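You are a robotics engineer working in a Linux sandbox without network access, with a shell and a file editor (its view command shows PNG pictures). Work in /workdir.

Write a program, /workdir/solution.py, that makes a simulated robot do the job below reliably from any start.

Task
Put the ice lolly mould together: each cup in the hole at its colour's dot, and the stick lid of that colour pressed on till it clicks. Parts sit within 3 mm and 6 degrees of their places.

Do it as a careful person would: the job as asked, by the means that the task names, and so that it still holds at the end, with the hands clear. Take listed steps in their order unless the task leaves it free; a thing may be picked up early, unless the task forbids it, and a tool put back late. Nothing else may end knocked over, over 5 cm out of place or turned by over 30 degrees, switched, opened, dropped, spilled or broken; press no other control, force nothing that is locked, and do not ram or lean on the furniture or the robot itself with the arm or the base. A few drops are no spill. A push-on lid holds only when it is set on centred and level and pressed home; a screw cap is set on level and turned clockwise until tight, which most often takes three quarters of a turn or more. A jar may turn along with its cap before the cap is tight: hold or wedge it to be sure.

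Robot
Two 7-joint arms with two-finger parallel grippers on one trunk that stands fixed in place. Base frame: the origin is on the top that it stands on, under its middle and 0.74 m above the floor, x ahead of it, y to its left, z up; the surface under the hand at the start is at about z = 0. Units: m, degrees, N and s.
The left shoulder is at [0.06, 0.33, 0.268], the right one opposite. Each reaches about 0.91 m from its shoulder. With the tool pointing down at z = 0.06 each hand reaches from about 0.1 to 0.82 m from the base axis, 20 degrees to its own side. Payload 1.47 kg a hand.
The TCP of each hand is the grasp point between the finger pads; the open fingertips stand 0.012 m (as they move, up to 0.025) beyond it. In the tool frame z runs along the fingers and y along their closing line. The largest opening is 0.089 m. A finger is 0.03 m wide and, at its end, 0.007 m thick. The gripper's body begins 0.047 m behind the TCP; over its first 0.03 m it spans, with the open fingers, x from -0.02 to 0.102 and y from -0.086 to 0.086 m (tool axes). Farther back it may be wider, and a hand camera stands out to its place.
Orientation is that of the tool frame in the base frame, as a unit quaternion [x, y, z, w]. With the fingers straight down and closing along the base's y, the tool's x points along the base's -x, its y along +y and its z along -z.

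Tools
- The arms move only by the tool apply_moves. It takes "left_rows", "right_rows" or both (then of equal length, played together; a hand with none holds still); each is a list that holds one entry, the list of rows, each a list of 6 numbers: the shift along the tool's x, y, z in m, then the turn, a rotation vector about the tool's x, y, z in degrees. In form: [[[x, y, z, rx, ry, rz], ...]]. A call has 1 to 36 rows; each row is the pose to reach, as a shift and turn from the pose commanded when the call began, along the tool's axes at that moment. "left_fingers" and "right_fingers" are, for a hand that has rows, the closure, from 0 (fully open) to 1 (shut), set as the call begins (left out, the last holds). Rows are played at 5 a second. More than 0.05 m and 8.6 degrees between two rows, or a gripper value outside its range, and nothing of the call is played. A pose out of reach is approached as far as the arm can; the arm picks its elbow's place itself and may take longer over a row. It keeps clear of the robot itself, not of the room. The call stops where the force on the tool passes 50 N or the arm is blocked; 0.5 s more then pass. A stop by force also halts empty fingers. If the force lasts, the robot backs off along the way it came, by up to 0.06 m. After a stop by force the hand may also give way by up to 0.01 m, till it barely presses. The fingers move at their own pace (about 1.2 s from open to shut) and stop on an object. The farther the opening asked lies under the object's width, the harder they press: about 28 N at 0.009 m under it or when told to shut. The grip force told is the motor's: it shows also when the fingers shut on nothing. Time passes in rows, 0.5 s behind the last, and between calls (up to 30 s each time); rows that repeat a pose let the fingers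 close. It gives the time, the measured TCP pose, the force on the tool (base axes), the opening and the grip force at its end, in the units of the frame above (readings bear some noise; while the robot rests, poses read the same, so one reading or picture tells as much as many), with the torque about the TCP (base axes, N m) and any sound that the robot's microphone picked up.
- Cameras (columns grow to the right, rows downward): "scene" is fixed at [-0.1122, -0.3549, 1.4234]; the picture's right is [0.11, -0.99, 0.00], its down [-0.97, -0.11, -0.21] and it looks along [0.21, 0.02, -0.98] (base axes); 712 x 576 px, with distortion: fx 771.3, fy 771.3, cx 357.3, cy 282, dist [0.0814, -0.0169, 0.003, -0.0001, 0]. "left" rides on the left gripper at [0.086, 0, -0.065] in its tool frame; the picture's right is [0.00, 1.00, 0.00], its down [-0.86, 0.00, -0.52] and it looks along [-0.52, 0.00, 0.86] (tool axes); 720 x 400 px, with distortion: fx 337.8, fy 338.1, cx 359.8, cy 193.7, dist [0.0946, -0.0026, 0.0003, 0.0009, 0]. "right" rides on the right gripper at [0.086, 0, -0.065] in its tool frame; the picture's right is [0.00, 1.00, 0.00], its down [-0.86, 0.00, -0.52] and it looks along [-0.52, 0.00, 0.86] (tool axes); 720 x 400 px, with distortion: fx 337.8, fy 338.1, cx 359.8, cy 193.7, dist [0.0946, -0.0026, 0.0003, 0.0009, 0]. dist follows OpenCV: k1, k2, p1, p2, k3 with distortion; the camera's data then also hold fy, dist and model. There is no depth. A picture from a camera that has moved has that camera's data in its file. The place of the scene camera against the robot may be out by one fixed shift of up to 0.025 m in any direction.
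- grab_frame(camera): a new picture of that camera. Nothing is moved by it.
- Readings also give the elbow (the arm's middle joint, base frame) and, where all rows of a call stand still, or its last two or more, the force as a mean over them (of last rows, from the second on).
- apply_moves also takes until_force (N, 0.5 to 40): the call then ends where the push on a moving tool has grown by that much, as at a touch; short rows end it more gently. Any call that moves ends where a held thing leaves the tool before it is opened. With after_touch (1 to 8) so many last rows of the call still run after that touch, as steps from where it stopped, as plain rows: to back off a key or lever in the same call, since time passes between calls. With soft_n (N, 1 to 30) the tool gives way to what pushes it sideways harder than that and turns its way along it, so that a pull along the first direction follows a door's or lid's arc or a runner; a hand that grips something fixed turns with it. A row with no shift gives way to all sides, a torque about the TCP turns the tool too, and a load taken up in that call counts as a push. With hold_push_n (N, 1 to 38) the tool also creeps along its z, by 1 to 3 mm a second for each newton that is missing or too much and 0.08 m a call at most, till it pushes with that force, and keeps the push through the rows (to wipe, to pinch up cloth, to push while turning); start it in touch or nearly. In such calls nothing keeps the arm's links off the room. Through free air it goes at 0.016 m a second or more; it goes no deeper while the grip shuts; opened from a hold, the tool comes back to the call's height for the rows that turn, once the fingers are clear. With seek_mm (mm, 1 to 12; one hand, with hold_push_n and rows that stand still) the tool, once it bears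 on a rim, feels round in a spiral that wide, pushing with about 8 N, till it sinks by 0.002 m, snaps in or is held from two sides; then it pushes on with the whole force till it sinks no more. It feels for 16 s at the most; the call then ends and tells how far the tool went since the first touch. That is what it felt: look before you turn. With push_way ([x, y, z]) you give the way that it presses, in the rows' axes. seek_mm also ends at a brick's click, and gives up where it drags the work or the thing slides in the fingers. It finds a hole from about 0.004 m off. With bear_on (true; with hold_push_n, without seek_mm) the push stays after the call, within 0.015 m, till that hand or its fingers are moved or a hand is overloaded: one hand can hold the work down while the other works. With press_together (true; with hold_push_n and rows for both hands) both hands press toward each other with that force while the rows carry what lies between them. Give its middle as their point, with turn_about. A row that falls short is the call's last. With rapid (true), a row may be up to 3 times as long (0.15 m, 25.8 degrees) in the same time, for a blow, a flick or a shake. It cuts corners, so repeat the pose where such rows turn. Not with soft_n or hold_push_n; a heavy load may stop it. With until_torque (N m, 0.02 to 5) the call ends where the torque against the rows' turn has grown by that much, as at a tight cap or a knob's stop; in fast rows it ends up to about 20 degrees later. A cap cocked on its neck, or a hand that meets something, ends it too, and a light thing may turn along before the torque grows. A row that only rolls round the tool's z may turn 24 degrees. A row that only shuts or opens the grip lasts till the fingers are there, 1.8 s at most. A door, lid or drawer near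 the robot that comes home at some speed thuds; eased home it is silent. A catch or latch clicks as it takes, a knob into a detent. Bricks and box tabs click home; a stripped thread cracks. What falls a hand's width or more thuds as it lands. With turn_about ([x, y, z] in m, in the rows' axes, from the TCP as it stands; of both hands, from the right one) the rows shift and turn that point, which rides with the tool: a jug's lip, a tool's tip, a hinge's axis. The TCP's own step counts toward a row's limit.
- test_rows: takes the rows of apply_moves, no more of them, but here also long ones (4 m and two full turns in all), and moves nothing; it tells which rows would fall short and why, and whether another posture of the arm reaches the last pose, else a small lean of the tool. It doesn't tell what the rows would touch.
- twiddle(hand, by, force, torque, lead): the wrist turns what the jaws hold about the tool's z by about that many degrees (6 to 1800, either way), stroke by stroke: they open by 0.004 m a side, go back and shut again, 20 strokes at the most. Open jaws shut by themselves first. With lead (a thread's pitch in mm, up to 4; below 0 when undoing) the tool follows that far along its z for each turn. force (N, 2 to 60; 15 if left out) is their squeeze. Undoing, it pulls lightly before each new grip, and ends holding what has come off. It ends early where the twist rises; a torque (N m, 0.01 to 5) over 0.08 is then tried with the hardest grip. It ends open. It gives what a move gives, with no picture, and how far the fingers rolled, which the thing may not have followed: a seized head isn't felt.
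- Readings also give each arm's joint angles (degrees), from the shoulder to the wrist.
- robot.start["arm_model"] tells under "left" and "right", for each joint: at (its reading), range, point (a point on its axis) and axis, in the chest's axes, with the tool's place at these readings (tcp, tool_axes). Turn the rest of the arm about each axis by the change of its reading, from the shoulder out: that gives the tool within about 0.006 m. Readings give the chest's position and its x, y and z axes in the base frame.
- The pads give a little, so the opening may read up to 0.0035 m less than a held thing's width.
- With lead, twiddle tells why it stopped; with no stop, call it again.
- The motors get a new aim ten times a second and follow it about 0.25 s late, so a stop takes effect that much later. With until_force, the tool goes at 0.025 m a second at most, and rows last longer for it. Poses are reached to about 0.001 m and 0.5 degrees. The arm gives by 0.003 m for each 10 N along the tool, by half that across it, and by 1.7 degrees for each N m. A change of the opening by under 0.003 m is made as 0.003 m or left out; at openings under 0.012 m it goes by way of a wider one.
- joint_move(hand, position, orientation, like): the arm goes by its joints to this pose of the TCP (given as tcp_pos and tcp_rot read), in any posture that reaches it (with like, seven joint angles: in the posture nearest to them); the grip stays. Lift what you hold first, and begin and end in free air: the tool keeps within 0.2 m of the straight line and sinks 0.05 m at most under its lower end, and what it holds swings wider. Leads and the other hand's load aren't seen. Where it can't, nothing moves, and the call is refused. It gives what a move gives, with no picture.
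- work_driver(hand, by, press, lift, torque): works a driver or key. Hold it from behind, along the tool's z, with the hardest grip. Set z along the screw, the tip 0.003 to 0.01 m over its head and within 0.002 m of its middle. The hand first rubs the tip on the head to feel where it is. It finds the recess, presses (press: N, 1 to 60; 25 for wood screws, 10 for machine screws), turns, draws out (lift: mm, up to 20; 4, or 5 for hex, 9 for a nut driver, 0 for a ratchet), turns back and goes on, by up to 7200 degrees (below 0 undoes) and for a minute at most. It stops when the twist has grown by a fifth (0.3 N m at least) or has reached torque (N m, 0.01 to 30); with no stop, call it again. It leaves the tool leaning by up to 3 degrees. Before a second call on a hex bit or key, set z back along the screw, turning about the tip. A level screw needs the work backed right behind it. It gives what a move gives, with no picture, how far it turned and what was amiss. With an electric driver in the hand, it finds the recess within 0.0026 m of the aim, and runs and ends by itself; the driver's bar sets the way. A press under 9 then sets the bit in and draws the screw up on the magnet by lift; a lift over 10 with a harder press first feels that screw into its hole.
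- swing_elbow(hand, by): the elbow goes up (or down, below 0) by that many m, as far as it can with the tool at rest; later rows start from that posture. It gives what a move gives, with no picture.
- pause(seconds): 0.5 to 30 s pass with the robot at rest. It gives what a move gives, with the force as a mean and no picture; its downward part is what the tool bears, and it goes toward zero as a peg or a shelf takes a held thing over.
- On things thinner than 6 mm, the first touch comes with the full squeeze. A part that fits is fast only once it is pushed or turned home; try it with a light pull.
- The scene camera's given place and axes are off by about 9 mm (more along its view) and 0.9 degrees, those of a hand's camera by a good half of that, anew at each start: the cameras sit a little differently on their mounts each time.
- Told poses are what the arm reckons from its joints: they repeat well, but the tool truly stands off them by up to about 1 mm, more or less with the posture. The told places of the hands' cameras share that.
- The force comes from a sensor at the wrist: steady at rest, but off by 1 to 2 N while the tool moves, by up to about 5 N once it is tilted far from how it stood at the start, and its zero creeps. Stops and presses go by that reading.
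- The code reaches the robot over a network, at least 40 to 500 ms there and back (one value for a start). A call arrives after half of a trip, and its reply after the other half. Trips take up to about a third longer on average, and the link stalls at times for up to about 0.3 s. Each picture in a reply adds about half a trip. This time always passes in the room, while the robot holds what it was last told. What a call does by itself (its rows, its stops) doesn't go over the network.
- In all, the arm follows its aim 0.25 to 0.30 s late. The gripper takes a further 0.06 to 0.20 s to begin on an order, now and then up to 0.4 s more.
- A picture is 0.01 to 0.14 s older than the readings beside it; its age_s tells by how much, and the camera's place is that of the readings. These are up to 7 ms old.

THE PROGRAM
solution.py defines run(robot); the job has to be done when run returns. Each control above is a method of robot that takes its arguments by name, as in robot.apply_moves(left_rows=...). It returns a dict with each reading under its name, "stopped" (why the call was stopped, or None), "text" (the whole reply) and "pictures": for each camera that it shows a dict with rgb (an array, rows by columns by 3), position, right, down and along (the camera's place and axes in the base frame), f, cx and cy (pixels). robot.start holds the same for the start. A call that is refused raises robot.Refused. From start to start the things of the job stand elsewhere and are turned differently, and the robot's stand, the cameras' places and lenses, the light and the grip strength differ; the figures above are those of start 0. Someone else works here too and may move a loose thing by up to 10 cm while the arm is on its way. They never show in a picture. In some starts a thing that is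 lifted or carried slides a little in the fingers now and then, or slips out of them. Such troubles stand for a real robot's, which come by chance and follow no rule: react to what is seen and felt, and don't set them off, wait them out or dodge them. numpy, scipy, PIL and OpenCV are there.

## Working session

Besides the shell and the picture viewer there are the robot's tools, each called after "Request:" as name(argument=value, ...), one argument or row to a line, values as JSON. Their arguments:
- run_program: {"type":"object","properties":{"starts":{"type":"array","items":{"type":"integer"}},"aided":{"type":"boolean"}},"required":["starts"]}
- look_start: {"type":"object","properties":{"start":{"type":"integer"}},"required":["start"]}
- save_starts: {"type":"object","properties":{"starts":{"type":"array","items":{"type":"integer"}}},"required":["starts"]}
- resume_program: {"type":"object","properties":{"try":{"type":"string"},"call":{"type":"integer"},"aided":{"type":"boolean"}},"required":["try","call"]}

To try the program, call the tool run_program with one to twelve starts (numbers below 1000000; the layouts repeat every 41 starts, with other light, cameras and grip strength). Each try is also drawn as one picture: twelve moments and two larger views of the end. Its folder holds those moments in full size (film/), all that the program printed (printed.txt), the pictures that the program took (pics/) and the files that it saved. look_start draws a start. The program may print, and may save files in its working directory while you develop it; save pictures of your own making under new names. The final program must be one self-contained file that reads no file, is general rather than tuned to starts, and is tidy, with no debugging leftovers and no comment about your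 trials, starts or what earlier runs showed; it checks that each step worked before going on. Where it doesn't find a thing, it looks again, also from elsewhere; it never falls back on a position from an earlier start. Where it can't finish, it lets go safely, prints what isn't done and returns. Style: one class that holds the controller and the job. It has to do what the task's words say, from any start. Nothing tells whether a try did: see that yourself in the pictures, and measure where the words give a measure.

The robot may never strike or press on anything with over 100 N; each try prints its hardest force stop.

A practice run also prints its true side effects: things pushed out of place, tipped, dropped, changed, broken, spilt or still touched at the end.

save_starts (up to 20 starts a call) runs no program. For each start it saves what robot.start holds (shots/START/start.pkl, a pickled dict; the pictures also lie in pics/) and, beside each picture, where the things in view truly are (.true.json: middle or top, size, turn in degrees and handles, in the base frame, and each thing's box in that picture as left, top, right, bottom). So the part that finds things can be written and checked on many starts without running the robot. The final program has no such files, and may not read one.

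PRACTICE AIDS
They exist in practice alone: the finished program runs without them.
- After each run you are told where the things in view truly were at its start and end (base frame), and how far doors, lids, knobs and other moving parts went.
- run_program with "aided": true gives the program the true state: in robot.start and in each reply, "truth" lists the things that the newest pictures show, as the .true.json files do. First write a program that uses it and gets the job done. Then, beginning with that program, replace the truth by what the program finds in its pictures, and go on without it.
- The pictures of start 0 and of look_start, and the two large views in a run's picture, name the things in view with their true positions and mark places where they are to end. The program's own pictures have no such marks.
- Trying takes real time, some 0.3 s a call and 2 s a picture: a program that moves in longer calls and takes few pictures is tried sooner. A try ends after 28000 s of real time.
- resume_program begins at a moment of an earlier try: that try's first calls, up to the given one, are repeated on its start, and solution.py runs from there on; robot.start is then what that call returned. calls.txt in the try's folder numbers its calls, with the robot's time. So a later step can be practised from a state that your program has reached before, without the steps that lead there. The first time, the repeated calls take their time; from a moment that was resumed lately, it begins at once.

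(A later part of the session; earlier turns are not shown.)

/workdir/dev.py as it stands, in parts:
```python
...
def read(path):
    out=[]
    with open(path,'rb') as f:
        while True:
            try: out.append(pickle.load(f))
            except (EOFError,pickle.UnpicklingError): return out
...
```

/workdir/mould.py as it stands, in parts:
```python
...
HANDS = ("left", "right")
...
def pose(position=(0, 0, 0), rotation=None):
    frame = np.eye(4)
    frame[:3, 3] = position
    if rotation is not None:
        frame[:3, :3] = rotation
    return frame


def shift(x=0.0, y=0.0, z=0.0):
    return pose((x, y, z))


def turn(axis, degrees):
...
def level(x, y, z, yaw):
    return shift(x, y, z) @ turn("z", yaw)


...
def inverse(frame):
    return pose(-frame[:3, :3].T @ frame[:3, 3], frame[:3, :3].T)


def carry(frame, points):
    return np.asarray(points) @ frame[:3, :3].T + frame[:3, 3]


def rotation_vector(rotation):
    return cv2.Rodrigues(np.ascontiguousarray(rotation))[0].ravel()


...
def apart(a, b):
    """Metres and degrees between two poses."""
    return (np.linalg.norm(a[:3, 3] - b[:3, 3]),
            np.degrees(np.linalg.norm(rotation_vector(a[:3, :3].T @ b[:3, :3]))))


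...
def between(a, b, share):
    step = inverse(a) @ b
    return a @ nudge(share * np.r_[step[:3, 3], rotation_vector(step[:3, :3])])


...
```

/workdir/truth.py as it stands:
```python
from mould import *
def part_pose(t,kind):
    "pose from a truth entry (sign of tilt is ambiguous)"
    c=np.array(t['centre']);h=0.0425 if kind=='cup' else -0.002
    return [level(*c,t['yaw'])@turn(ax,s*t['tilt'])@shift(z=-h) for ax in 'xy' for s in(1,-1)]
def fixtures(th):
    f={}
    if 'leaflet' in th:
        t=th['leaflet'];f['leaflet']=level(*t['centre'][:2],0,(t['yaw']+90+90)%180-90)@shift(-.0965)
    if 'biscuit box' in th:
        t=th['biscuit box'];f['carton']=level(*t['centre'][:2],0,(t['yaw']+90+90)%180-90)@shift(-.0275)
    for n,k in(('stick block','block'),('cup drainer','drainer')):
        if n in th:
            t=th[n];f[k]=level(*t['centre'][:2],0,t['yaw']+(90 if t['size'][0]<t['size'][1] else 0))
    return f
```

```bash
cd /workdir && for s in 0 5 3; do echo "=== $s"; cat runs/014_start$s/printed.txt; cut -c1-210 runs/014_start$s/trace.txt | awk '/install .* lid/{f=1} f' | head -75; done
```

```text
=== 0
the right hand missed the blue lid
the right hand missed the blue lid
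the right hand missed the blue lid
the blue lid has slid in the fingers
the blue lid can't be made out in the hand
the right hand missed the blue lid
the left arm refused a move: it found no way there; nothing moved
the right hand missed the red lid
the right hand missed the red lid
the red lid has slid in the fingers
the right hand missed the red lid
the right hand missed the red lid
the left hand missed the red lid
the left hand missed the red lid
the red lid did not go in
no place to put the red lid down
Not done: red lid, blue lid, green lid, purple lid, orange lid
real 1455 (robot 1365) sim 1129 calls 695
 269  438.4  install blue lid
 269  438.4   plan_pick blue lid  right skirt @13 open 0.072 cost 2.7 e[-0.3 -1.6 -1.3] tilt 107.5/108 yaw -1.4
 274  445.2   plan_pick blue lid   right skirt @12 open 0.072 cost 2.1 e[ 0.4 -0.8 -1.1] tilt 108.5/108 yaw -0.6
 279  456.5   take right blue lid skirt w 0.0532 e[-0.1 -0.6 -0.8] tilt 108.3/108 yaw -0.6 F[-0.08  0.2   0.6 ]
 282  460.0   track_load blue lid  n115 0.76 off [-0.4  0.5  0.6] [0.3 0.2 0.1] doubt [0.5 0.5 0.7] e[ 0.2 -0.4 -0.4] tilt 108.1/108 yaw -0.8
 282  460.0   hand_over blue lid 
 288  472.2    track_load blue lid  n117 0.80 off [1.  0.6 1.2] [ 0.  -1.8  0.3] doubt [0.5 0.5 0.5] e[-0.6 -0.5 -1.9] tilt 64.7/65 yaw -0.4
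 294  480.4    take left blue lid handle w 0.0119 e[ 1.2  0.3 -1. ] tilt 64.4/65 yaw -0.8 F[ 0.08 -0.04 -0.83]
 300  490.9    track_load blue lid  n75 0.40 off [27.9 -0.6  8.8] [  0.  -41.8  -1.2] doubt [2.4 1.9 3.2] e[3.  7.1 2.5] tilt 81.0/65 yaw 42.4
 300  490.9   hand_over blue lid 
 307  505.1    track_load blue lid  n45 0.58 off [28.1 -0.4  8.2] [  0.5 -41.5  -1.1] doubt [3.1 1.2 4.1] e[3.8 7.5 1. ] tilt 90.9/77 yaw -42.9
 314  514.5    !! take right blue lid stick the right hand missed the blue lid
 320  523.1    track_load blue lid  n45 0.56 off [28.2 -0.4  8.2] [  0.7 -41.6  -1.2] doubt [3.1 1.2 4.1] e[4.3 7.  0.7] tilt 90.6/77 yaw -42.9
 320  523.1   hand_over blue lid 
 327  537.0    track_load blue lid  n44 0.76 off [28.  -0.3  7.6] [ -0.1 -41.7  -1.2] doubt [0.7 1.  0.5] e[3.7 7.9 1.4] tilt 91.0/78 yaw 44.1
 334  546.3    !! take right blue lid stick the right hand missed the blue lid
 340  554.8    track_load blue lid  n44 0.78 off [28.3 -0.3  7.8] [  0.1 -41.6  -0.8] doubt [0.7 1.  0.5] e[3.6 8.2 1. ] tilt 90.8/77 yaw 44.1
 340  554.8   hand_over blue lid 
 346  564.3    track_load blue lid  n44 0.78 off [28.2 -0.2  7.9] [  0.2 -41.6  -0.7] doubt [0.7 1.  0.5] e[3.7 8.3 1.1] tilt 91.6/78 yaw 43.8
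 353  573.6    !! take right blue lid stick the right hand missed the blue lid
 359  582.3    track_load blue lid  n45 0.76 off [28.2 -0.1  8. ] [  0.3 -41.6  -0.7] doubt [0.7 1.  0.5] e[3.7 7.6 1. ] tilt 91.7/78 yaw 43.8
 359  582.3   hand_over blue lid 
 365  592.8    track_load blue lid  n44 0.78 off [28.3  0.2  7.7] [  0.6 -41.5  -0.3] doubt [0.7 1.  0.5] e[0.6 3.8 7.2] tilt 78.4/37 yaw 2.8
 371  601.5    take right blue lid skirt w 0.0318 e[-0.2 -4.4  2.2] tilt 78.4/37 yaw 1.8 F[-0.85 -0.37  0.61]
 376  609.3    track_load blue lid  n56 0.28 off [ 0.8  0.8 -3. ] [3.5 5.1 3.2] doubt [1.7 2.1 1.5] e[-1.5 -5.9  5.5] tilt 73.2/37 yaw 16.0
 376  609.3   hand_over blue lid 
 380  615.1    track_load blue lid  n58 0.29 off [-16.4   0.8   8.6] [ 4.6 42.8  2.7] doubt [2.8 2.  5. ] e[-0.3  0.2 -5.3] tilt 49.6/51 yaw 7.3
 384  620.0    track_load blue lid  n96 0.84 off [-15.8   0.9   7.9] [ 4.5 42.3  2.6] doubt [0.7 0.6 0.6] e[-0.5  0.1 -4.6] tilt 50.1/51 yaw 7.2
 384  620.0   hand_over blue lid 
 389  628.4    track_load blue lid  n99 0.82 off [-15.6   1.1   8. ] [ 4.2 42.3  2.5] doubt [0.7 0.6 0.6] e[-0.5  0.3 -3.8] tilt 36.1/37 yaw 5.6
 395  637.4    take left blue lid handle w 0.0119 e[0.9 0.2 0.3] tilt 37.3/37 yaw 1.5 F[-1.18  0.07  0.21]
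 400  645.6    track_load blue lid  n42 0.72 off [ 2. -0.  3.] [0.4 0.3 0. ] doubt [0.5 0.7 0.6] e[0.1 1.8 0.7] tilt 37.1/37 yaw -0.4
 403  650.0    track_load blue lid  n102 0.25 off [ 3.1 -0.1  3.2] [ 0.3 -0.6  0. ] doubt [1.7 1.2 1.6] e[ 0.6 -1.1  1. ] tilt 0.9/0 yaw 0.3
 403  650.0   look_at_seat blue lid stand [0.3 0.4] 0.2 cup n54 0.86 e[ 0.7 -0.1 -0.5] tilt 0.0/0 yaw -0.5
 403  650.0   insert blue lid
 404  652.0    lower blue lid  0.0630 -> 0.0627  F[ 0.  -0.2 -0.1] M[0.02, 0.03, -0.01]
 405  652.0     !! track_load blue lid  the blue lid can't be made out in the hand
 405  652.0    !! look_at_seat blue lid the blue lid can't be made out in the hand
 405  652.0   !! insert blue lid the blue lid can't be made out in the hand
 405  652.0  !! install blue lid the blue lid can't be made out in the hand
 405  652.0  recover 
 407  655.1   set_down blue lid
 410  666.1    lower blue lid  0.0200 -> 0.0192  F[-0.1  0.   0.1] M[-0.01, 0.0, 0.0]
 411  668.2    lower blue lid  -0.0100 -> 0.0010 STOP F[0.  0.  0.9] M[0.04, 0.05, -0.01]
 411  668.2    let_go blue lid 
 416  674.0     lose blue lid 
 416  674.0  install blue lid
 416  674.0   plan_pick blue lid  left skirt @10 open 0.052 cost 2.5 e[ 1.  -0.4 -1.1] tilt 114.6/114 yaw -0.0
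 418  676.3   plan_pick blue lid   left skirt @10 open 0.052 cost 1.9 e[ 1.3 -0.4 -1.7] tilt 114.6/114 yaw -0.0
 423  687.8   take left blue lid skirt w 0.0325 e[ 0.1  1.  -0.4] tilt 114.4/114 yaw -0.9 F[-0.05 -0.09  0.48]
 426  691.3   track_load blue lid  n62 0.31 off [-0.  -0.8  0.9] [-1.2 -0.6 -0.6] doubt [1.1 1.5 1.2] e[ 0.8 -0.1 -1.1] tilt 113.6/114 yaw -2.8
 426  691.3   hand_over blue lid 
 433  705.5    track_load blue lid  n44 0.76 off [-0.2 -0.5  1.1] [-1.5 -0.6 -0.4] doubt [0.5 0.6 0.4] e[ 0.7  0.5 -0.9] tilt 77.2/77 yaw 6.7
 440  714.7    !! take right blue lid handle the right hand missed the blue lid
 445  722.2    track_load blue lid  n42 0.79 off [ 0.4 -0.4  1.3] [-1.6 -0.6 -0.5] doubt [0.5 0.5 0.4] e[ 0.3  0.  -1.5] tilt 77.5/77 yaw 6.6
 445  722.2   hand_over blue lid 
 446  722.2   !! hand_over blue lid  the left arm refused a move: it found no way there; nothing moved
 446  722.2  !! install blue lid the left arm refused a move: it found no way there; nothing moved
 446  722.2  recover 
 446  722.2   set_down blue lid
 448  731.4    lower blue lid  0.0200 -> 0.0207  F[-0.2 -0.1  0.4] M[-0.01, 0.0, -0.01]
 449  733.4    lower blue lid  -0.0100 -> 0.0006 STOP F[-0.3  0.3  1.2] M[-0.01, 0.03, -0.01]
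 449  733.4    let_go blue lid 
 454  739.4  install yellow lid
 454  739.4   plan_pick yellow lid  right skirt @3 open 0.072 cost 2.2 e[ 0.1  0.1 -0.3] tilt 108.0/108 yaw -0.3
 460  750.8   plan_pick yellow lid   right skirt @3 open 0.072 cost 1.6 e[ 0.2  0.5 -0.3] tilt 108.0/108 yaw -0.4
 465  762.0   take right yellow lid skirt w 0.0528 e[ 0.3  0.6 -0.5] tilt 108.2/108 yaw 0.3 F[-0.11 -0.04  0.52]
 468  765.5   track_load yellow lid  n89 0.86 off [-0.4 -0.2  1.4] [-0.3 -0.7  0.2] doubt [0.4 0.4 0.3] e[ 0.6  0.3 -1.3] tilt 107.5/108 yaw 0.0
 468  765.5   hand_over yellow lid 
 476  780.8    track_load yellow lid  n80 0.80 off [-2.1 -0.1  1.5] [0.8 6.2 0.3] doubt [0.5 0.5 0.4] e[-1.3 -0.7 -0.4] tilt 85.0/85 yaw -0.4
 482  789.4    take left yellow lid handle w 0.0119 e[ 0.5 -1.6 -0.9] tilt 84.9/85 yaw -0.9 F[ 0.71 -0.35 -0.01]
 489  801.6    track_load yellow lid  n46 0.76 off [ 0.8  0.5 -1.6] [0.8 1.9 0.6] doubt [1.4 0.8 1.6] e[ 0.2  0.5 -0.8] tilt 85.7/85 yaw -2.9
 492  806.0    track_load yellow lid  n41 0.48 off [ 2.6  0.2 -2. ] [0.5 0.8 0.7] doubt [1.2 2.  0.7] e[ 1. -1.  1.] tilt 1.0/3 yaw -0.8
 492  806.0   look_at_seat yellow lid stand [0.7 0.1] 0.3 cup n58 0.89 e[ 0.3  0.1 -0.5] tilt 0.0/0 yaw 0.5
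 492  806.0   insert yellow lid
=== 5
no hand gets at the yellow cup
no hand gets at the yellow cup
the right hand missed the blue lid
the blue lid has slid in the fingers
the blue lid has slid in the fingers
the blue lid has slid in the fingers
the blue lid has slid in the fingers
the blue lid has slid in the fingers
the blue lid has slid in the fingers
the blue lid did not go in
no place to put the blue lid down
Not done: yellow cup, red lid, yellow lid, blue lid, green lid, purple lid, orange lid
real 761 (robot 695) sim 619 calls 347
 217  399.2  install blue lid
 217  399.2   plan_pick blue lid  right skirt @18 open 0.072 cost 2.3 e[ 0.2  0.5 -1. ] tilt 107.7/108 yaw 0.2
 221  407.2   plan_pick blue lid   right skirt @18 open 0.072 cost 1.7 e[-0.4  0.8 -1.1] tilt 107.8/108 yaw 0.1
 226  420.1   take right blue lid skirt w 0.0524 e[-0.5  0.7 -0.8] tilt 107.9/108 yaw 0.1 F[-0.36  0.19 -0.05]
 229  423.8   track_load blue lid  n93 0.81 off [-0.5  0.7  0.2] [0.6 0.2 0.2] doubt [0.3 0.3 0.4] e[-1.   0.3 -0.3] tilt 107.7/108 yaw -0.3
 229  423.8   hand_over blue lid 
 234  433.4    track_load blue lid  n91 0.84 off [0.7 0.4 0.3] [0.2 0.2 0.2] doubt [0.3 0.3 0.5] e[-0.9 -0.5 -0.6] tilt 69.8/70 yaw 0.0
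 240  442.7    take left blue lid handle w 0.0120 e[-1.  -1.  -0.2] tilt 69.5/70 yaw 0.2 F[0.13 0.05 0.77]
 246  453.6    track_load blue lid  n76 0.41 off [27.2 -0.4 10.9] [ -0.4 -54.6   0.6] doubt [2.5 1.8 3.7] e[-3.5  5.7  1. ] tilt 78.3/70 yaw -52.7
 246  453.6   hand_over blue lid 
 252  465.2    track_load blue lid  n61 0.09 off [27.2 -0.7  7.9] [ -0.4 -52.2  -1.1] doubt [4.3 2.9 4.3] e[-1.1  6.8  2.5] tilt 90.3/74 yaw -54.3
 259  476.0    !! take right blue lid stick the right hand missed the blue lid
 265  486.4    track_load blue lid  n48 0.19 off [-2.2  0.2  1.5] [ 0.7 -0.3 -2.2] doubt [2.4 2.8 3.4] e[-2.9 -2.1 -0.3] tilt 73.2/74 yaw -0.2
 268  490.9    track_load blue lid  n49 0.56 off [ 0.1  0.  -0.1] [ 0.1 -0.8  0.7] doubt [0.6 0.6 0.8] e[ 0.8  0.3 -1.7] tilt 0.9/1 yaw -0.7
 268  490.9   look_at_seat blue lid stand [ 0.2 -0.1] -0.0 cup n81 0.94 e[-0.6 -0.2 -0.5] tilt 0.1/0 yaw -0.2
 268  490.9   insert blue lid
 269  493.3    lower blue lid  0.0630 -> 0.0631  F[0.6 0.  0. ] M[0.0, 0.09, 0.01]
 270  493.3     track_load blue lid  n71 0.53 off [ 6.4  0.  -2.9] [  0.2 -10.2  -1.1] doubt [0.9 1.3 1.1] e[0.6 0.3 2.5] tilt 9.4/1 yaw 1.2
 270  493.3    look_at_seat blue lid stand [ 0.4 -0.4] -0.0 cup n53 0.90 e[-0.4 -0.5 -0.5] tilt 0.0/0 yaw -0.2
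 272  496.8   hand_over blue lid 
 278  510.6    track_load blue lid  n55 0.90 off [ 6.4 -0.  -3.4] [ -0.3 -11.9  -1.1] doubt [1.1 0.8 1.5] e[-1.3  0.6  2.9] tilt 30.4/27 yaw -4.3
 285  521.0    track_load blue lid  n56 0.90 off [ 6.1  0.1 -3.1] [  0.  -11.5  -0.9] doubt [1.1 0.8 1.5] e[-1.4  0.3  2.6] tilt 29.9/27 yaw -4.2
 285  521.0   hand_over blue lid 
 290  530.2    track_load blue lid  n57 0.85 off [ 6.2 -0.  -3.4] [ -0.5 -11.7  -0.9] doubt [1.1 0.8 1.5] e[-2.2  0.6  2.5] tilt 30.5/27 yaw -4.9
 297  540.3    track_load blue lid  n56 0.90 off [ 6.2  0.  -3.2] [ -0.2 -11.6  -1. ] doubt [1.1 0.8 1.5] e[-2.3  0.5  2.4] tilt 30.2/27 yaw -4.7
 297  540.3   hand_over blue lid 
 302  549.2    track_load blue lid  n55 0.87 off [ 6.3  0.  -3.4] [ -0.4 -11.9  -1.1] doubt [1.1 0.8 1.5] e[-2.3  0.5  2.6] tilt 30.5/27 yaw -4.8
 309  558.9    track_load blue lid  n57 0.89 off [ 6.3 -0.  -3.4] [ -0.1 -11.7  -0.8] doubt [1.1 0.8 1.5] e[-2.4  0.6  2.6] tilt 30.1/27 yaw -5.0
 309  558.9   hand_over blue lid 
 314  567.6    track_load blue lid  n56 0.87 off [ 6.2 -0.  -3.3] [ -0.4 -11.8  -1.1] doubt [1.1 0.8 1.5] e[-2.2  0.6  2.6] tilt 30.5/27 yaw -4.8
 321  578.5    track_load blue lid  n56 0.90 off [ 6.1  0.  -3.3] [  0.1 -11.6  -0.9] doubt [1.1 0.8 1.5] e[-2.4  0.6  2.4] tilt 29.9/27 yaw -4.8
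 321  578.5   hand_over blue lid 
 326  587.3    track_load blue lid  n56 0.89 off [ 6.4 -0.  -3.5] [ -0.3 -12.   -1.1] doubt [1.1 0.8 1.5] e[-2.2  0.7  2.7] tilt 30.4/27 yaw -4.9
 333  597.6    track_load blue lid  n55 0.88 off [ 6.1  0.  -3.4] [ -0.1 -11.6  -0.8] doubt [1.1 0.9 1.5] e[-1.4  0.6  2.5] tilt 30.0/27 yaw -4.9
 333  597.6   hand_over blue lid 
 338  605.7    track_load blue lid  n55 0.88 off [ 6.4 -0.  -3.4] [ -0.3 -12.   -1.1] doubt [1.1 0.8 1.5] e[-2.2  0.7  2.6] tilt 30.4/27 yaw -4.8
 345  615.2    track_load blue lid  n55 0.90 off [ 6.1  0.1 -3.4] [  0.1 -11.6  -0.8] doubt [1.1 0.8 1.5] e[-2.4  0.6  2.4] tilt 29.9/27 yaw -4.9
 345  615.2  !! install blue lid the blue lid did not go in
 345  615.2  recover 
 347  618.6   set_down blue lid
 347  618.6   !! set_down blue lid no place to put the blue lid down
 347  618.6  !! recover  no place to put the blue lid down
=== 3
the yellow lid has slid in the fingers
the yellow lid has slid in the fingers
the yellow lid has slid in the fingers
the yellow lid did not go in
the left arm was stopped: stopped (left hand): the held thing left the tool; the commanded pose is now the measured one
Not done: red lid, yellow lid, green lid, purple lid, orange lid
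real 822 (robot 755) sim 675 calls 355
 236  451.9  install blue lid
 236  451.9   plan_pick blue lid  right handle @28 open 0.030 cost 1.6 e[ 0.1 -0.6 -1.7] tilt 2.9/3 yaw 0.6
 240  459.9   plan_pick blue lid   right handle @28 open 0.030 cost 1.0 e[ 0.2 -0.6 -1.9] tilt 3.1/3 yaw -0.1
 245  471.0   take right blue lid handle w 0.0118 e[-0.  -0.3 -1.9] tilt 2.8/3 yaw 0.3 F[-0.03  0.26  0.32]
 248  474.9   track_load blue lid  n84 0.82 off [-0.3 -0.   0. ] [0.3 0.2 0.3] doubt [0.4 0.6 0.5] e[-0.6  0.1 -1. ] tilt 3.0/3 yaw -0.1
 252  480.6    track_load blue lid  n59 0.48 off [ 2.3 -0.3  6.2] [-0.3 -0.3 -0.5] doubt [0.7 1.3 0.5] e[-0.7 -0.  -0.7] tilt 0.8/1 yaw 0.4
 252  480.6   look_at_seat blue lid stand [ 0.7 -0. ] 0.2 cup n65 0.76 e[ 0.3  0.5 -0.5] tilt 0.2/0 yaw -0.4
 252  480.6   insert blue lid
 253  482.9    lower blue lid  0.0630 -> 0.0629  F[0.2 0.3 0.1] M[-0.05, 0.0, 0.04]
 254  482.9     track_load blue lid  n59 0.58 off [ 2.8 -0.3  5.6] [-0.5  0.2 -0.6] doubt [0.8 0.9 0.7] e[ 1.  -0.3 -0.9] tilt 0.6/1 yaw 0.5
 254  482.9    look_at_seat blue lid stand [ 0.7 -0. ] 0.3 cup n79 0.69 e[ 0.6  0.4 -0.5] tilt 0.0/0 yaw -0.0
 255  484.8    lower blue lid  0.0590 -> 0.0589  F[0.2 0.4 0.1] M[-0.05, 0.01, 0.03]
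 256  487.6    lower blue lid  0.0150 -> 0.0152  F[0.2 0.3 0. ] M[-0.04, 0.01, 0.03]
 257  490.1    lower blue lid  -0.0050 -> 0.0012 STOP F[0.  0.2 0.8] M[-0.01, -0.03, 0.03]
 264  498.9    press right  True F[0.7 1.  5.5]
 264  498.9    let_go blue lid 
 267  502.9  install yellow lid
 267  502.9   plan_pick yellow lid  left handle @16 open 0.030 cost 0.8 e[0.1 0.1 0.3] tilt 0.9/0 yaw -0.8
 275  517.6   plan_pick yellow lid   left handle @16 open 0.030 cost 0.2 e[ 0.1 -0.8  0.5] tilt 0.9/0 yaw -0.9
 280  528.0   take left yellow lid handle w 0.0118 e[ 0.5 -1.1  1.3] tilt 2.5/1 yaw 0.3 F[-0.21  0.43  1.11]
 283  531.9   track_load yellow lid  n47 0.75 off [ 0.9 -0.5  1.2] [-2.  -1.2 -0.3] doubt [1.4 0.7 1.5] e[-0.5 -1.1  0.9] tilt 1.3/1 yaw 0.0
 286  536.2    track_load yellow lid  n50 0.22 off [ 0.1 -0.4  1.2] [-2.4 -0.2  0.5] doubt [2.6 1.2 4.2] e[ 1.1 -0.7 -0. ] tilt 0.9/2 yaw -0.9
 286  536.2   look_at_seat yellow lid stand [ 0.7 -0. ] 0.3 cup n52 0.91 e[ 0.9 -1.  -0.5] tilt 0.0/0 yaw 0.2
 289  542.9    track_load yellow lid  n37 0.67 off [29.  -0.2  5.2] [ -1.  -44.3   0.9] doubt [0.5 0.5 0.8] e[ 1.4  0.6 14.5] tilt 44.2/3 yaw 0.8
 289  542.9   look_at_seat yellow lid stand [-0.3 -0.4] -0.0 cup n52 0.91 e[ 0.1 -0.4 -0.5] tilt 0.0/0 yaw -0.0
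 289  542.9   hand_over yellow lid 
 297  562.4    track_load yellow lid  n39 0.34 off [-3.4 -0.9  5. ] [-2.   5.4  0.8] doubt [2.9 1.2 3.5] e[-0.5 -1.8 -0.8] tilt 74.9/78 yaw -5.5
 304  575.6    track_load yellow lid  n47 0.79 off [-3.  -0.5  4.8] [-1.5  5.   0.5] doubt [1.6 0.7 1.8] e[-0.4 -1.7 -0.8] tilt 75.4/78 yaw -5.1
 307  583.2    track_load yellow lid  n76 0.31 off [29.  -1.7  6.9] [ -2.7 -42.3  -0.5] doubt [2.9 1.9 3. ] e[ 1.3 -0.2 13.5] tilt 47.0/5 yaw -0.1
 307  583.2   look_at_seat yellow lid stand [-0.3 -0.6] 0.0 cup n62 0.90 e[ 0.1 -0.6 -0.5] tilt 0.0/0 yaw -0.1
 307  583.2   hand_over yellow lid 
 315  599.5    track_load yellow lid  n42 0.28 off [-4.  -0.9  5.5] [-2.4  6.  -1.5] doubt [3.  1.2 3.3] e[-0.1 -2.2 -1.1] tilt 28.5/29 yaw 3.9
 322  612.8    track_load yellow lid  n47 0.81 off [-4.  -0.8  5.5] [-2.3  6.1 -2.1] doubt [1.6 0.7 1.8] e[ 0.1 -2.3 -1.1] tilt 28.5/29 yaw 4.4
 327  621.3    track_load yellow lid  n79 0.36 off [-3.7  1.1  5.1] [ 0.7  5.9 -2.9] doubt [2.  1.7 2.1] e[-1.   0.8 -1.5] tilt 2.9/7 yaw 2.5
 327  621.3   look_at_seat yellow lid stand [-0.1 -0.6] -0.1 cup n61 0.89 e[ 0.5 -0.5 -0.5] tilt 0.0/0 yaw -0.4
 327  621.3   insert yellow lid
 328  623.8    lower yellow lid  0.0630 -> 0.0628  F[0.3 0.8 0.9] M[-0.12, 0.02, 0.02]
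 329  623.8     track_load yellow lid  n46 0.55 off [-1.9  0.8  4.2] [ 0.1  4.4 -3.8] doubt [0.5 0.5 0.8] e[-0.9  0.9 -1. ] tilt 1.8/6 yaw 3.3
 329  623.8    look_at_seat yellow lid stand [-0.2 -0.4] 0.0 cup n39 0.86 e[ 0.4 -0.5 -0.5] tilt 0.0/0 yaw -0.2
 330  625.8    lower yellow lid  0.0590 -> 0.0591  F[0.2 0.5 0.8] M[-0.07, 0.0, 0.02]
 331  628.7    lower yellow lid  0.0150 -> 0.0146  F[0.3 0.3 0.3] M[-0.05, 0.01, 0.02]
 332  630.7    lower yellow lid  -0.0050 -> 0.0055 STOP F[0.4 0.4 0.6] M[-0.07, 0.03, 0.02]
 336  635.9    track_load yellow lid  n49 0.65 off [35.9  2.5 10.2] [  3.6 -52.    0.7] doubt [0.5 0.5 0.9] e[-1.2 -0.1 17.3] tilt 56.8/5 yaw 4.1
 336  635.9   look_at_seat yellow lid stand [-0.1 -0.3] 0.1 cup n63 0.90 e[ 0.2 -0.3 -0.5] tilt 0.0/0 yaw -0.0
 336  635.9   hand_over yellow lid 
 344  651.5    track_load yellow lid  n62 0.10 off [-0.2 -0.8  5.1] [-1.   0.6  0.6] doubt [4.  2.8 4.3] e[ 1.4 -1.5  0.4] tilt 85.1/85 yaw 1.2
 350  663.9    track_load yellow lid  n93 0.26 off [-8.7 -0.9 10. ] [-1.8 10.2 -1.4] doubt [2.5 2.2 2.5] e[-3.3 -4.4  0.1] tilt 81.0/85 yaw 12.6
 353  669.1    track_load yellow lid  n80 0.41 off [-6.  -0.4  8.9] [-1.3  6.4 -1.5] doubt [3.  1.8 3.1] e[ 0.5  0.3 -3.5] tilt 4.0/11 yaw 1.1
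 353  669.1   look_at_seat yellow lid stand [-0.2 -0.4] 0.0 cup n79 0.83 e[ 0.3 -0.4 -0.5] tilt 0.0/0 yaw -0.0
 353  669.1  !! install yellow lid the yellow lid did not go in
 353  669.1  recover 
 353  669.1   set_down yellow lid
 355  675.2   !! set_down yellow lid the left arm was stopped: stopped (left hand): the held thing left the tool; the commanded pose is now the measured one
 355  675.2  !! recover  the left arm was stopped: stopped (left hand): the held thing left the tool; the commanded pose is now the measured one
```

View /workdir/runs/014_start0/film.png

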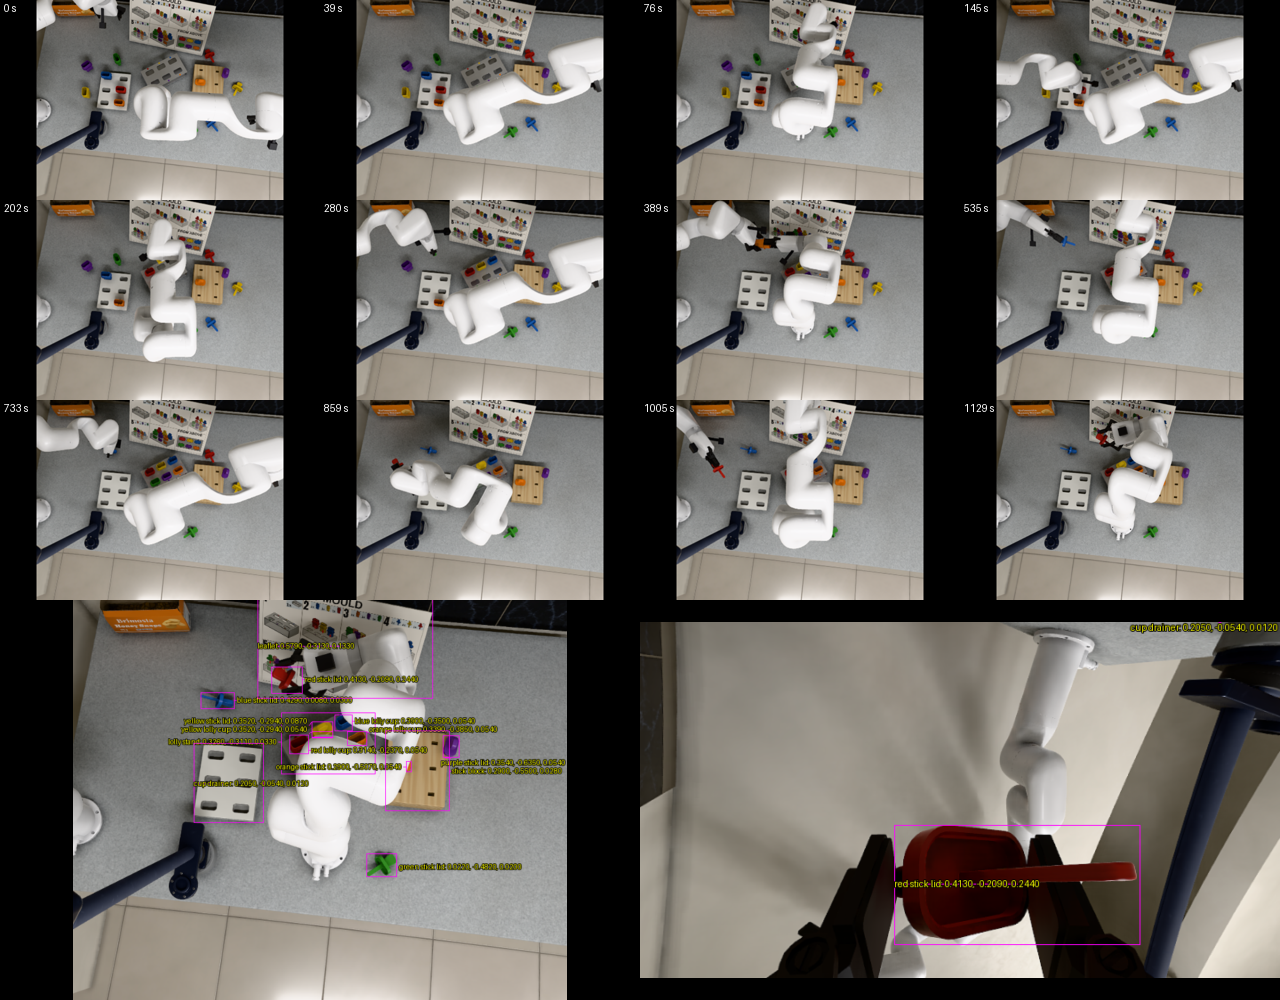

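```bash
cd /workdir && cat > slips.py <<'E'
"in-hand truth over time"
import sys
from dev import *
from truth import *
for d in sys.argv[1:]:
    L=read('runs/%s/log.pkl'%d);last={};rd=None
    for i,(n,k,r) in enumerate(L):
        if isinstance(r,str):continue
        if 'left_tcp_pos' in r: rd=r
        for t in r.get('truth') or []:
            if 'lid' in t['name'] or 'lolly cup' in t['name']:
                for h in HANDS:
                    T=pose(rd[h+'_tcp_pos'],Rotation.from_quat(rd[h+'_tcp_rot']).as_matrix())
                    p=carry(inverse(T),t['centre'])*1e3
                    if np.linalg.norm(p)<50 and rd[h+'_grasp_force']>10:
                        key=(h,t['name']);w=rd[h+'_width']
                        if key not in last or np.linalg.norm(last[key]-p)>1.5:
                            print(d[-7:],i,n[:5],h[0],t['name'][:3],t['name'][-3:],p.round(1),'w%.4f'%w,'F%.0f'%rd[h+'_grasp_force'],'tilt',t['tilt'],'*' if key in last else '');last[key]=p
                    else: last.pop((h,t['name']),None) if rd[h+'_grasp_force']<10 else 0
E
python slips.py 014_start3 014_start1 014_start0 | awk '{print}' | grep -B1 '\*' | head -90; python - <<'E'
from dev import *
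L=read('/workdir/runs/014_start3/log.pkl')
for i in (283,284,285): print(L[i][0],list((L[i][2].get('pictures') or {}).keys()),len(L[i][2].get('truth') or []))
print([t for t in L[283][2]['truth'] if 'yellow st' in t['name']])
E
```

```text
_start3 211 apply r ora cup [-1.2  0.9 43.5] w0.0462 F21 tilt 0 
_start3 217 grab_ r ora cup [ 0.4 -0.1 44.5] w0.0462 F21 tilt 0 *
_start3 227 apply r ora cup [-1.2  0.5 43.8] w0.0462 F21 tilt 0 *
_start3 245 apply r blu lid [15.1 -0.2 41. ] w0.0118 F24 tilt 3 
_start3 249 joint r blu lid [16.8 -0.1 44.1] w0.0118 F24 tilt 5 *
_start3 280 apply l yel lid [-8.9  0.6 43.5] w0.0118 F22 tilt 1 
_start3 290 joint l yel lid [-8.4  0.2 46.9] w0.0118 F22 tilt 55 *
_start3 291 joint l yel lid [-6.2 -1.1 46.7] w0.0118 F22 tilt 78 *
_start3 305 joint l yel lid [-7.8  0.1 46.2] w0.0118 F23 tilt 53 *
_start3 337 joint l yel lid [-8.7  0.8 48.6] w0.0118 F22 tilt 38 *
_start1 85 apply r red cup [ 7.8  0.6 47.2] w0.0255 F27 tilt 0 
_start1 91 grab_ r red cup [ 9.   0.1 48. ] w0.0255 F27 tilt 0 *
_start1 114 apply l yel cup [ 6.9 -0.2 46.3] w0.0255 F23 tilt 0 
_start1 118 joint l yel cup [ 5.1 -0.7 44.9] w0.0255 F28 tilt 6 *
_start1 119 joint l yel cup [ 3.5  0.5 42.4] w0.0255 F27 tilt 6 *
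_start1 138 apply l blu cup [ 0.1  0.2 42.7] w0.0255 F27 tilt 0 
_start1 142 joint l blu cup [ 0.7 -0.3 41.1] w0.0253 F27 tilt 0 *
--
_start1 213 apply l pur cup [ 1.2 -1.  42.3] w0.0255 F28 tilt 1 
_start1 217 joint l pur cup [ 1.2 -0.7 40.5] w0.0253 F27 tilt 7 *
--
_start1 265 apply r blu lid [ 6.5  0.3 14.5] w0.0529 F23 tilt 108 
_start1 272 apply r blu lid [ 7.1  1.4 15.4] w0.0529 F23 tilt 70 *
_start1 281 apply l blu lid [-1.9 -0.6 39.3] w0.0120 F23 tilt 70 
_start1 318 apply l blu lid [-1.2  0.6 39.9] w0.0120 F23 tilt 0 *
_start1 337 apply r yel lid [-1.2  1.2 41.4] w0.0120 F23 tilt 7 
_start1 344 joint r yel lid [-0.1  0.6 42.4] w0.0120 F22 tilt 43 *
_start1 370 joint r yel lid [-1.  -1.1 41.3] w0.0120 F22 tilt 78 *
_start1 380 joint r yel lid [ 2.7  0.6 45.3] w0.0120 F23 tilt 42 *
_start1 385 apply r yel lid [ 4.1  0.  44.3] w0.0120 F22 tilt 6 *
_start1 425 apply r yel lid [-6.7  0.5 12.5] w0.0531 F21 tilt 108 
_start1 429 joint r yel lid [-7.6 -0.5 13.3] w0.0529 F20 tilt 109 *
_start1 431 joint r yel lid [-5.3 -0.6 11.8] w0.0529 F21 tilt 35 *
_start1 441 apply l yel lid [ 7.8 -0.1 42.7] w0.0120 F21 tilt 35 
_start1 454 joint l yel lid [ 9.3 -0.1 48.5] w0.0120 F21 tilt 29 *
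--
_start1 523 apply r ora lid [-0.7  0.9 41. ] w0.0120 F25 tilt 0 
_start1 527 joint r ora lid [-0.9 -0.8 41.7] w0.0120 F24 tilt 0 *
_start1 538 joint r ora lid [ 0.4  0.4 41.3] w0.0120 F24 tilt 5 *
--
_start1 575 apply r ora lid [-0.2  0.8 41.6] w0.0120 F20 tilt 77 
_start1 582 joint r ora lid [-1.  -0.7 41.2] w0.0120 F20 tilt 1 *
_start1 593 joint r ora lid [ 0.3  1.1 41.3] w0.0120 F21 tilt 5 *
_start1 600 joint r ora lid [-0.4 -1.3 41.1] w0.0120 F20 tilt 1 *
--
_start0 83 apply l red cup [ 0.7  0.9 42.7] w0.0255 F22 tilt 0 
_start0 87 joint l red cup [ 0.8  0.3 41.3] w0.0252 F22 tilt 1 *
_start0 111 apply r yel cup [ 0.4  0.4 43.8] w0.0255 F23 tilt 0 
_start0 112 apply r yel cup [ 0.4  0.1 46. ] w0.0255 F22 tilt 1 *
_start0 136 apply r blu cup [ 0.6 -0.7 45.3] w0.0255 F22 tilt 0 
_start0 141 joint r blu cup [ 3.1  0.1 40.8] w0.0252 F22 tilt 3 *
_start0 163 apply l gre cup [-1.2  0.9 42.5] w0.0465 F22 tilt 0 
_start0 167 joint l gre cup [-0.9 -0.4 43.5] w0.0465 F22 tilt 0 *
--
_start0 216 apply r ora cup [-0.3  0.6 45.6] w0.0255 F21 tilt 0 
_start0 221 joint r ora cup [ 1.2 -0.2 40.9] w0.0252 F21 tilt 2 *
--
_start0 279 apply r blu lid [-6.2 -0.4 12.5] w0.0532 F20 tilt 108 
_start0 285 joint r blu lid [-5.1  0.7 13.2] w0.0528 F20 tilt 65 *
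--
_start0 395 apply l blu lid [-6.9 -0.9 47.7] w0.0119 F23 tilt 37 
_start0 405 grab_ l blu lid [-7.3  0.7 47.7] w0.0119 F22 tilt 1 *
--
_start0 465 apply r yel lid [ 7.1 -0.6 14.7] w0.0528 F20 tilt 108 
_start0 470 joint r yel lid [ 6.6  1.  14.7] w0.0528 F21 tilt 110 *
_start0 471 joint r yel lid [ 5.8 -0.2 15.3] w0.0528 F20 tilt 83 *
_start0 482 apply l yel lid [-5.7 -0.  42.6] w0.0119 F21 tilt 85 
_start0 495 apply l yel lid [-6.5  1.3 43. ] w0.0119 F20 tilt 2 *
_start0 517 apply r red lid [-24.6  -0.1  22.4] w0.0109 F28 tilt 108 
_start0 524 apply r red lid [-26.   -0.8  23.2] w0.0109 F28 tilt 77 *
_start0 533 apply l red lid [-0.8 -0.2 40. ] w0.0119 F24 tilt 77 
_start0 599 joint l red lid [ 0.3  0.1 45. ] w0.0119 F25 tilt 1 *
_start0 600 grab_ l red lid [ 0.3  0.1 43. ] w0.0119 F25 tilt 1 *
_start0 601 joint l red lid [-0.1  0.3 45.2] w0.0119 F24 tilt 21 *
_start0 645 joint l red lid [ 1.3 -0.2 45. ] w0.0119 F24 tilt 59 *
_start0 655 apply l red lid [-2.1 -0.6 42.4] w0.0119 F25 tilt 59 *
_start0 655 apply r red lid [9.5 9.6 3.2] w0.0553 F24 tilt 59 
_start0 661 joint r red lid [9.8 8.8 4.8] w0.0542 F21 tilt 54 *
_start0 671 apply l red lid [-6.  -3.4 43. ] w0.0315 F25 tilt 54 
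_start0 673 apply r red lid [9.2 9.4 3.5] w0.0539 F26 tilt 55 *
grab_frame ['left'] 14
joint_move [] 15
joint_move [] 16
[{'name': 'yellow stick lid', 'centre': [0.248, -0.252, 0.198], 'size': [0.054, 0.034, 0.092], 'yaw': -95.0, 'tilt': 1, 'foot_top_z': [0.152, 0.244]}]
```

```bash
cd /workdir && cat > solution.py <<'E'
from dev import *
from truth import *
def run(robot):
    st={'r':robot.start}
    def tool(): r=st['r'];return pose(r['right_tcp_pos'],Rotation.from_quat(r['right_tcp_rot']).as_matrix())
    def go(T,step=.005,**k):
        a=tool();n=int(max(apart(a,T)[0]/step,apart(a,T)[1]/4))+1;rows=[]
        for i in range(1,n+1):
            d=inverse(a)@between(a,T,i/n);rows.append([*d[:3,3].tolist(),*np.degrees(rotation_vector(d[:3,:3])).tolist()])
        st['r']=robot.apply_moves(right_rows=[rows+rows[-1:]],**k)
    def tr(n='blue stick lid'): return [t for t in st['r']['truth'] if t['name']==n][0]
    T0=tool();t=tr();print(t)
    L=level(*t['centre'],t['yaw'])@shift(z=.002);grip=inverse(T0)@L;home=shift(z=-.015)@L
    def h(): return ((tool()@grip)[:3,3]-home[:3,3])@home[:3,:3]*1e3
    for dx,dy,th in((2,0,0),(-3.5,0,0),(0,2.5,0),(0,0,5),(0,0,-8),(2.5,1.5,6),(-2.5,-1.5,6)):
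        E=home@shift(dx/1e3,dy/1e3)@turn('y',th)
        go(shift(z=.016)@E@inverse(grip));go(shift(z=-.004)@E@inverse(grip),.0025,until_force=3)
        a=h();t0=st['r']['time_s']
        st['r']=robot.apply_moves(right_rows=[[[0]*6]*2],hold_push_n=9,seek_mm=5,push_way=(-tool()[2,:3]).tolist())
        r=st['r'];print((dx,dy,th),a.round(1),'->',h().round(1),'%.0fs'%(r['time_s']-t0),r['right_contact_force'],r.get('heard'),str(r['stopped'])[:150],'tilt',tr()['tilt'],tr('blue lolly cup')['tilt'])
        if dx==2: print(r['text'][:900])
        go(shift(z=.016-h()[2]/1e3)@tool())
        print('   inhand',(carry(inverse(tool()),tr()['centre'])*1e3).round(1))
E
ls runs/014_start3 | head; sed -n 254,258p runs/014_start3/calls.txt | cut -c1-200
```

```text
calls.txt
film
film.png
log.pkl
pics
printed.txt
solution.py
trace.txt
254 483.2 s grab_frame
255 484.8 s apply_moves
256 487.6 s apply_moves
257 490.1 s apply_moves
258 491.4 s apply_moves
```

Request:
resume_program(
  try="014_start3",
  call=256,
  aided=true,
)

```text
start 3: the program crashed; ended at 488 s after 0 calls; force stops 0; side effects: lolly lid blue is still touched; picture: runs/015_start3/film.png
truly, at the start (base frame, m): lolly stand middle [0.362, 0.064, 0.033], turned -3.0 degrees; red lolly cup middle [0.405, 0.238, 0.043], turned 110.0 degrees; yellow lolly cup middle [0.335, 0.391, 0.048], turned -94.0 degrees; blue lolly cup middle [0.475, 0.381, 0.048], turned -94.0 degrees; green lolly cup middle [0.475, 0.193, 0.043], turned 63.0 degrees; purple lolly cup middle [0.405, 0.386, 0.048], turned -94.0 degrees; orange lolly cup middle [0.193, 0.188, 0.043], turned -110.0 degrees; red stick lid middle [0.435, -0.052, 0.02], turned -142.0 degrees; yellow stick lid middle [0.248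, -0.251, 0.054], turned -94.0 degrees; blue stick lid middle [0.142, -0.23, 0.054], turned -139.0 degrees; green stick lid middle [0.1, 0.003, 0.02], turned -14.0 degrees; purple stick lid middle [0.318, -0.256, 0.054], turned -94.0 degrees; orange stick lid middle [0.237, -0.061, 0.02], turned 83.0 degrees; cup drainer middle [0.402, 0.343, 0.012], turned -94.0 degrees; stick block middle [0.251, -0.208, 0.028], turned -94.0 degrees; leaflet middle [0.644, 0.054, 0.133], turned -94.0 degrees
truly, at the end (base frame, m): lolly stand middle [0.362, 0.064, 0.033], turned -3.0 degrees; red lolly cup middle [0.295, 0.098, 0.054], turned -3.0 degrees; yellow lolly cup middle [0.364, 0.095, 0.054], turned -3.0 degrees; blue lolly cup middle [0.432, 0.091, 0.054], turned 178.0 degrees; green lolly cup middle [0.292, 0.035, 0.054], turned 176.0 degrees; purple lolly cup middle [0.36, 0.033, 0.054], turned -3.0 degrees; orange lolly cup middle [0.429, 0.03, 0.054], turned 177.0 degrees; red stick lid middle [0.435, -0.052, 0.02], turned -142.0 degrees; yellow stick lid middle [0.248, -0.251, 0.054], turned -94.0 degrees; blue stick lid middle [0.432, 0.091, 0.103], turned 178.0 degrees; green stick lid middle [0.1, 0.003, 0.02], turned -14.0 degrees; purple stick lid middle [0.318, -0.256, 0.054], turned -94.0 degrees; orange stick lid middle [0.237, -0.061, 0.02], turned 83.0 degrees; leaflet middle [0.644, 0.054, 0.133], turned -94.0 degrees; cup drainer middle [0.402, 0.343, 0.012], turned -94.0 degrees; stick block middle [0.252, -0.208, 0.028], turned -94.0 degrees
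Traceback (most recent call last):
  File "solution.py", line 1, in <module>
    from dev import *
ModuleNotFoundError: No module named 'dev'
```

```bash
cd /workdir && sed -i '1i import sys;sys.path.insert(0,"/workdir")' solution.py && head -3 solution.py && cat runs/014_start3/solution.py
```

```text
import sys;sys.path.insert(0,"/workdir")
from dev import *
from truth import *
import sys;sys.path.insert(0,'/workdir')
from spy import main
def run(robot): main(robot)
```

Request:
resume_program(
  try="014_start3",
  call=256,
  aided=true,
)

```text
start 3: the program ran to its end; ended at 630 s after 28 calls; force stops 0; side effects: lolly lid blue is still touched; picture: runs/016_start3/film.png
truly, at the start (base frame, m): lolly stand middle [0.362, 0.064, 0.033], turned -3.0 degrees; red lolly cup middle [0.405, 0.238, 0.043], turned 110.0 degrees; yellow lolly cup middle [0.335, 0.391, 0.048], turned -94.0 degrees; blue lolly cup middle [0.475, 0.381, 0.048], turned -94.0 degrees; green lolly cup middle [0.475, 0.193, 0.043], turned 63.0 degrees; purple lolly cup middle [0.405, 0.386, 0.048], turned -94.0 degrees; orange lolly cup middle [0.193, 0.188, 0.043], turned -110.0 degrees; red stick lid middle [0.435, -0.052, 0.02], turned -142.0 degrees; yellow stick lid middle [0.248, -0.251, 0.054], turned -94.0 degrees; blue stick lid middle [0.142, -0.23, 0.054], turned -139.0 degrees; green stick lid middle [0.1, 0.003, 0.02], turned -14.0 degrees; purple stick lid middle [0.318, -0.256, 0.054], turned -94.0 degrees; orange stick lid middle [0.237, -0.061, 0.02], turned 83.0 degrees; cup drainer middle [0.402, 0.343, 0.012], turned -94.0 degrees; stick block middle [0.251, -0.208, 0.028], turned -94.0 degrees; leaflet middle [0.644, 0.054,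 0.133], turned -94.0 degrees
truly, at the end (base frame, m): lolly stand middle [0.362, 0.064, 0.033], turned -3.0 degrees; red lolly cup middle [0.295, 0.098, 0.054], turned -3.0 degrees; yellow lolly cup middle [0.364, 0.095, 0.054], turned -3.0 degrees; blue lolly cup middle [0.431, 0.092, 0.054], turned 179.0 degrees; green lolly cup middle [0.292, 0.035, 0.054], turned 176.0 degrees; purple lolly cup middle [0.36, 0.033, 0.054], turned -3.0 degrees; orange lolly cup middle [0.429, 0.03, 0.054], turned 177.0 degrees; red stick lid middle [0.435, -0.052, 0.02], turned -142.0 degrees; yellow stick lid middle [0.248, -0.251, 0.054], turned -94.0 degrees; blue stick lid middle [0.427, 0.094, 0.105], turned 179.0 degrees; green stick lid middle [0.1, 0.003, 0.02], turned -14.0 degrees; purple stick lid middle [0.318, -0.256, 0.054], turned -94.0 degrees; orange stick lid middle [0.237, -0.061, 0.02], turned 83.0 degrees; leaflet middle [0.644, 0.054, 0.133], turned -94.0 degrees; cup drainer middle [0.402, 0.343, 0.012], turned -94.0 degrees; stick block middle [0.252, -0.208, 0.028], turned -94.0 degrees
{'name': 'blue stick lid', 'centre': [0.432, 0.091, 0.103], 'size': [0.054, 0.034, 0.092], 'yaw': 178.0, 'tilt': 1, 'foot_top_z': [0.056, 0.149]}
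(2, 0, 0) [1.9 0.1 1.1] -> [3.  0.7 0.2] 18s [7.5, -2.6, 8.5] None None tilt 0 0
time_s: 509.0
left_tcp_pos: [0.4502, 0.3082, 0.7375]
left_tcp_rot: [0.906, -0.024, 0.423, 0.01]
left_contact_force: [0.1, 0.4, 0.3]
left_mean force: [0.01, 0.41, 0.28]
left_moment: [-0.05, 0.02, -0.06]
left_width: 0.0377
left_grasp_force: 0.1
left_joint angles: [3.2, -22.1, 0.2, 72.4, -0.4, 79.6, 0.3]
left_elbow: [-0.0011, 0.3328, 0.5591]
right_tcp_pos: [0.437, 0.0894, 0.1383]
right_tcp_rot: [0.967, -0.034, -0.252, -0.012]
right_contact_force: [7.5, -2.6, 8.5]
right_mean force: [1.0, 0.26, 7.87]
right_moment: [-0.22, -0.29, 0.04]
right_width: 0.0118
right_grasp_force: 24.0
right_joint angles: [35.1, 40.7, 6.8, 74.6, 16.1, 86.1, 40.9]
right_elbow: [0.2449, -0.193, 0.456]
right joints allow a turn about the tool's z of: [140.0, -250.0]
the right tool went since the first touch: [-0.0025, -0.0011, -0.0004]
chest position: [0.0001, 0.0001, 0.2681]
chest axes: [[1.0, 0.0, 0.0001], [0.0, 1.0, 
   inhand [18.3  0.3 47.7]
(-3.5, 0, 0) [-3.   0.2  5.6] -> [ 1.3 -1.6  0.3] 7s [0.2, -0.3, 1.5] None stopped in row 2 (right hand): it sank and bears again, or is held from two sides; the commanded pose is now the measured one tilt 0 0
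   inhand [17.4 -0.4 46.9]
(0, 2.5, 0) [-0.3  2.2  6. ] -> [-0.2  0.2  0.8] 8s [-0.6, 0.4, 3.3] None stopped in row 2 (right hand): it sank and bears again, or is held from two sides; the commanded pose is now the measured one tilt 2 1
   inhand [17.7 -0.6 46.8]
(0, 0, 5) [-0.1 -0.6  1.5] -> [3.2 1.2 0.6] 18s [2.7, 0.6, 8.7] None None tilt 3 2
   inhand [17.7 -0.5 47.5]
(0, 0, -8) [-0.3 -0.3  3.5] -> [2.6 1.1 1.5] 18s [2.2, 1.8, 7.7] None None tilt 8 0
   inhand [17.1 -0.2 46.1]
(2.5, 1.5, 6) [2.  1.3 1.7] -> [5.1 0.8 1.5] 17s [3.8, -1.5, 8.9] None None tilt 6 6
   inhand [17.9 -0.1 46.3]
(-2.5, -1.5, 6) [-2.8 -2.   7.6] -> [ 5.9 -1.8  2. ] 17s [0.0, -0.6, 1.3] None stopped in row 2 (right hand): it sank and bears again, or is held from two sides; the commanded pose is now the measured one tilt 7 0
   inhand [17.2 -0.4 46.2]
```

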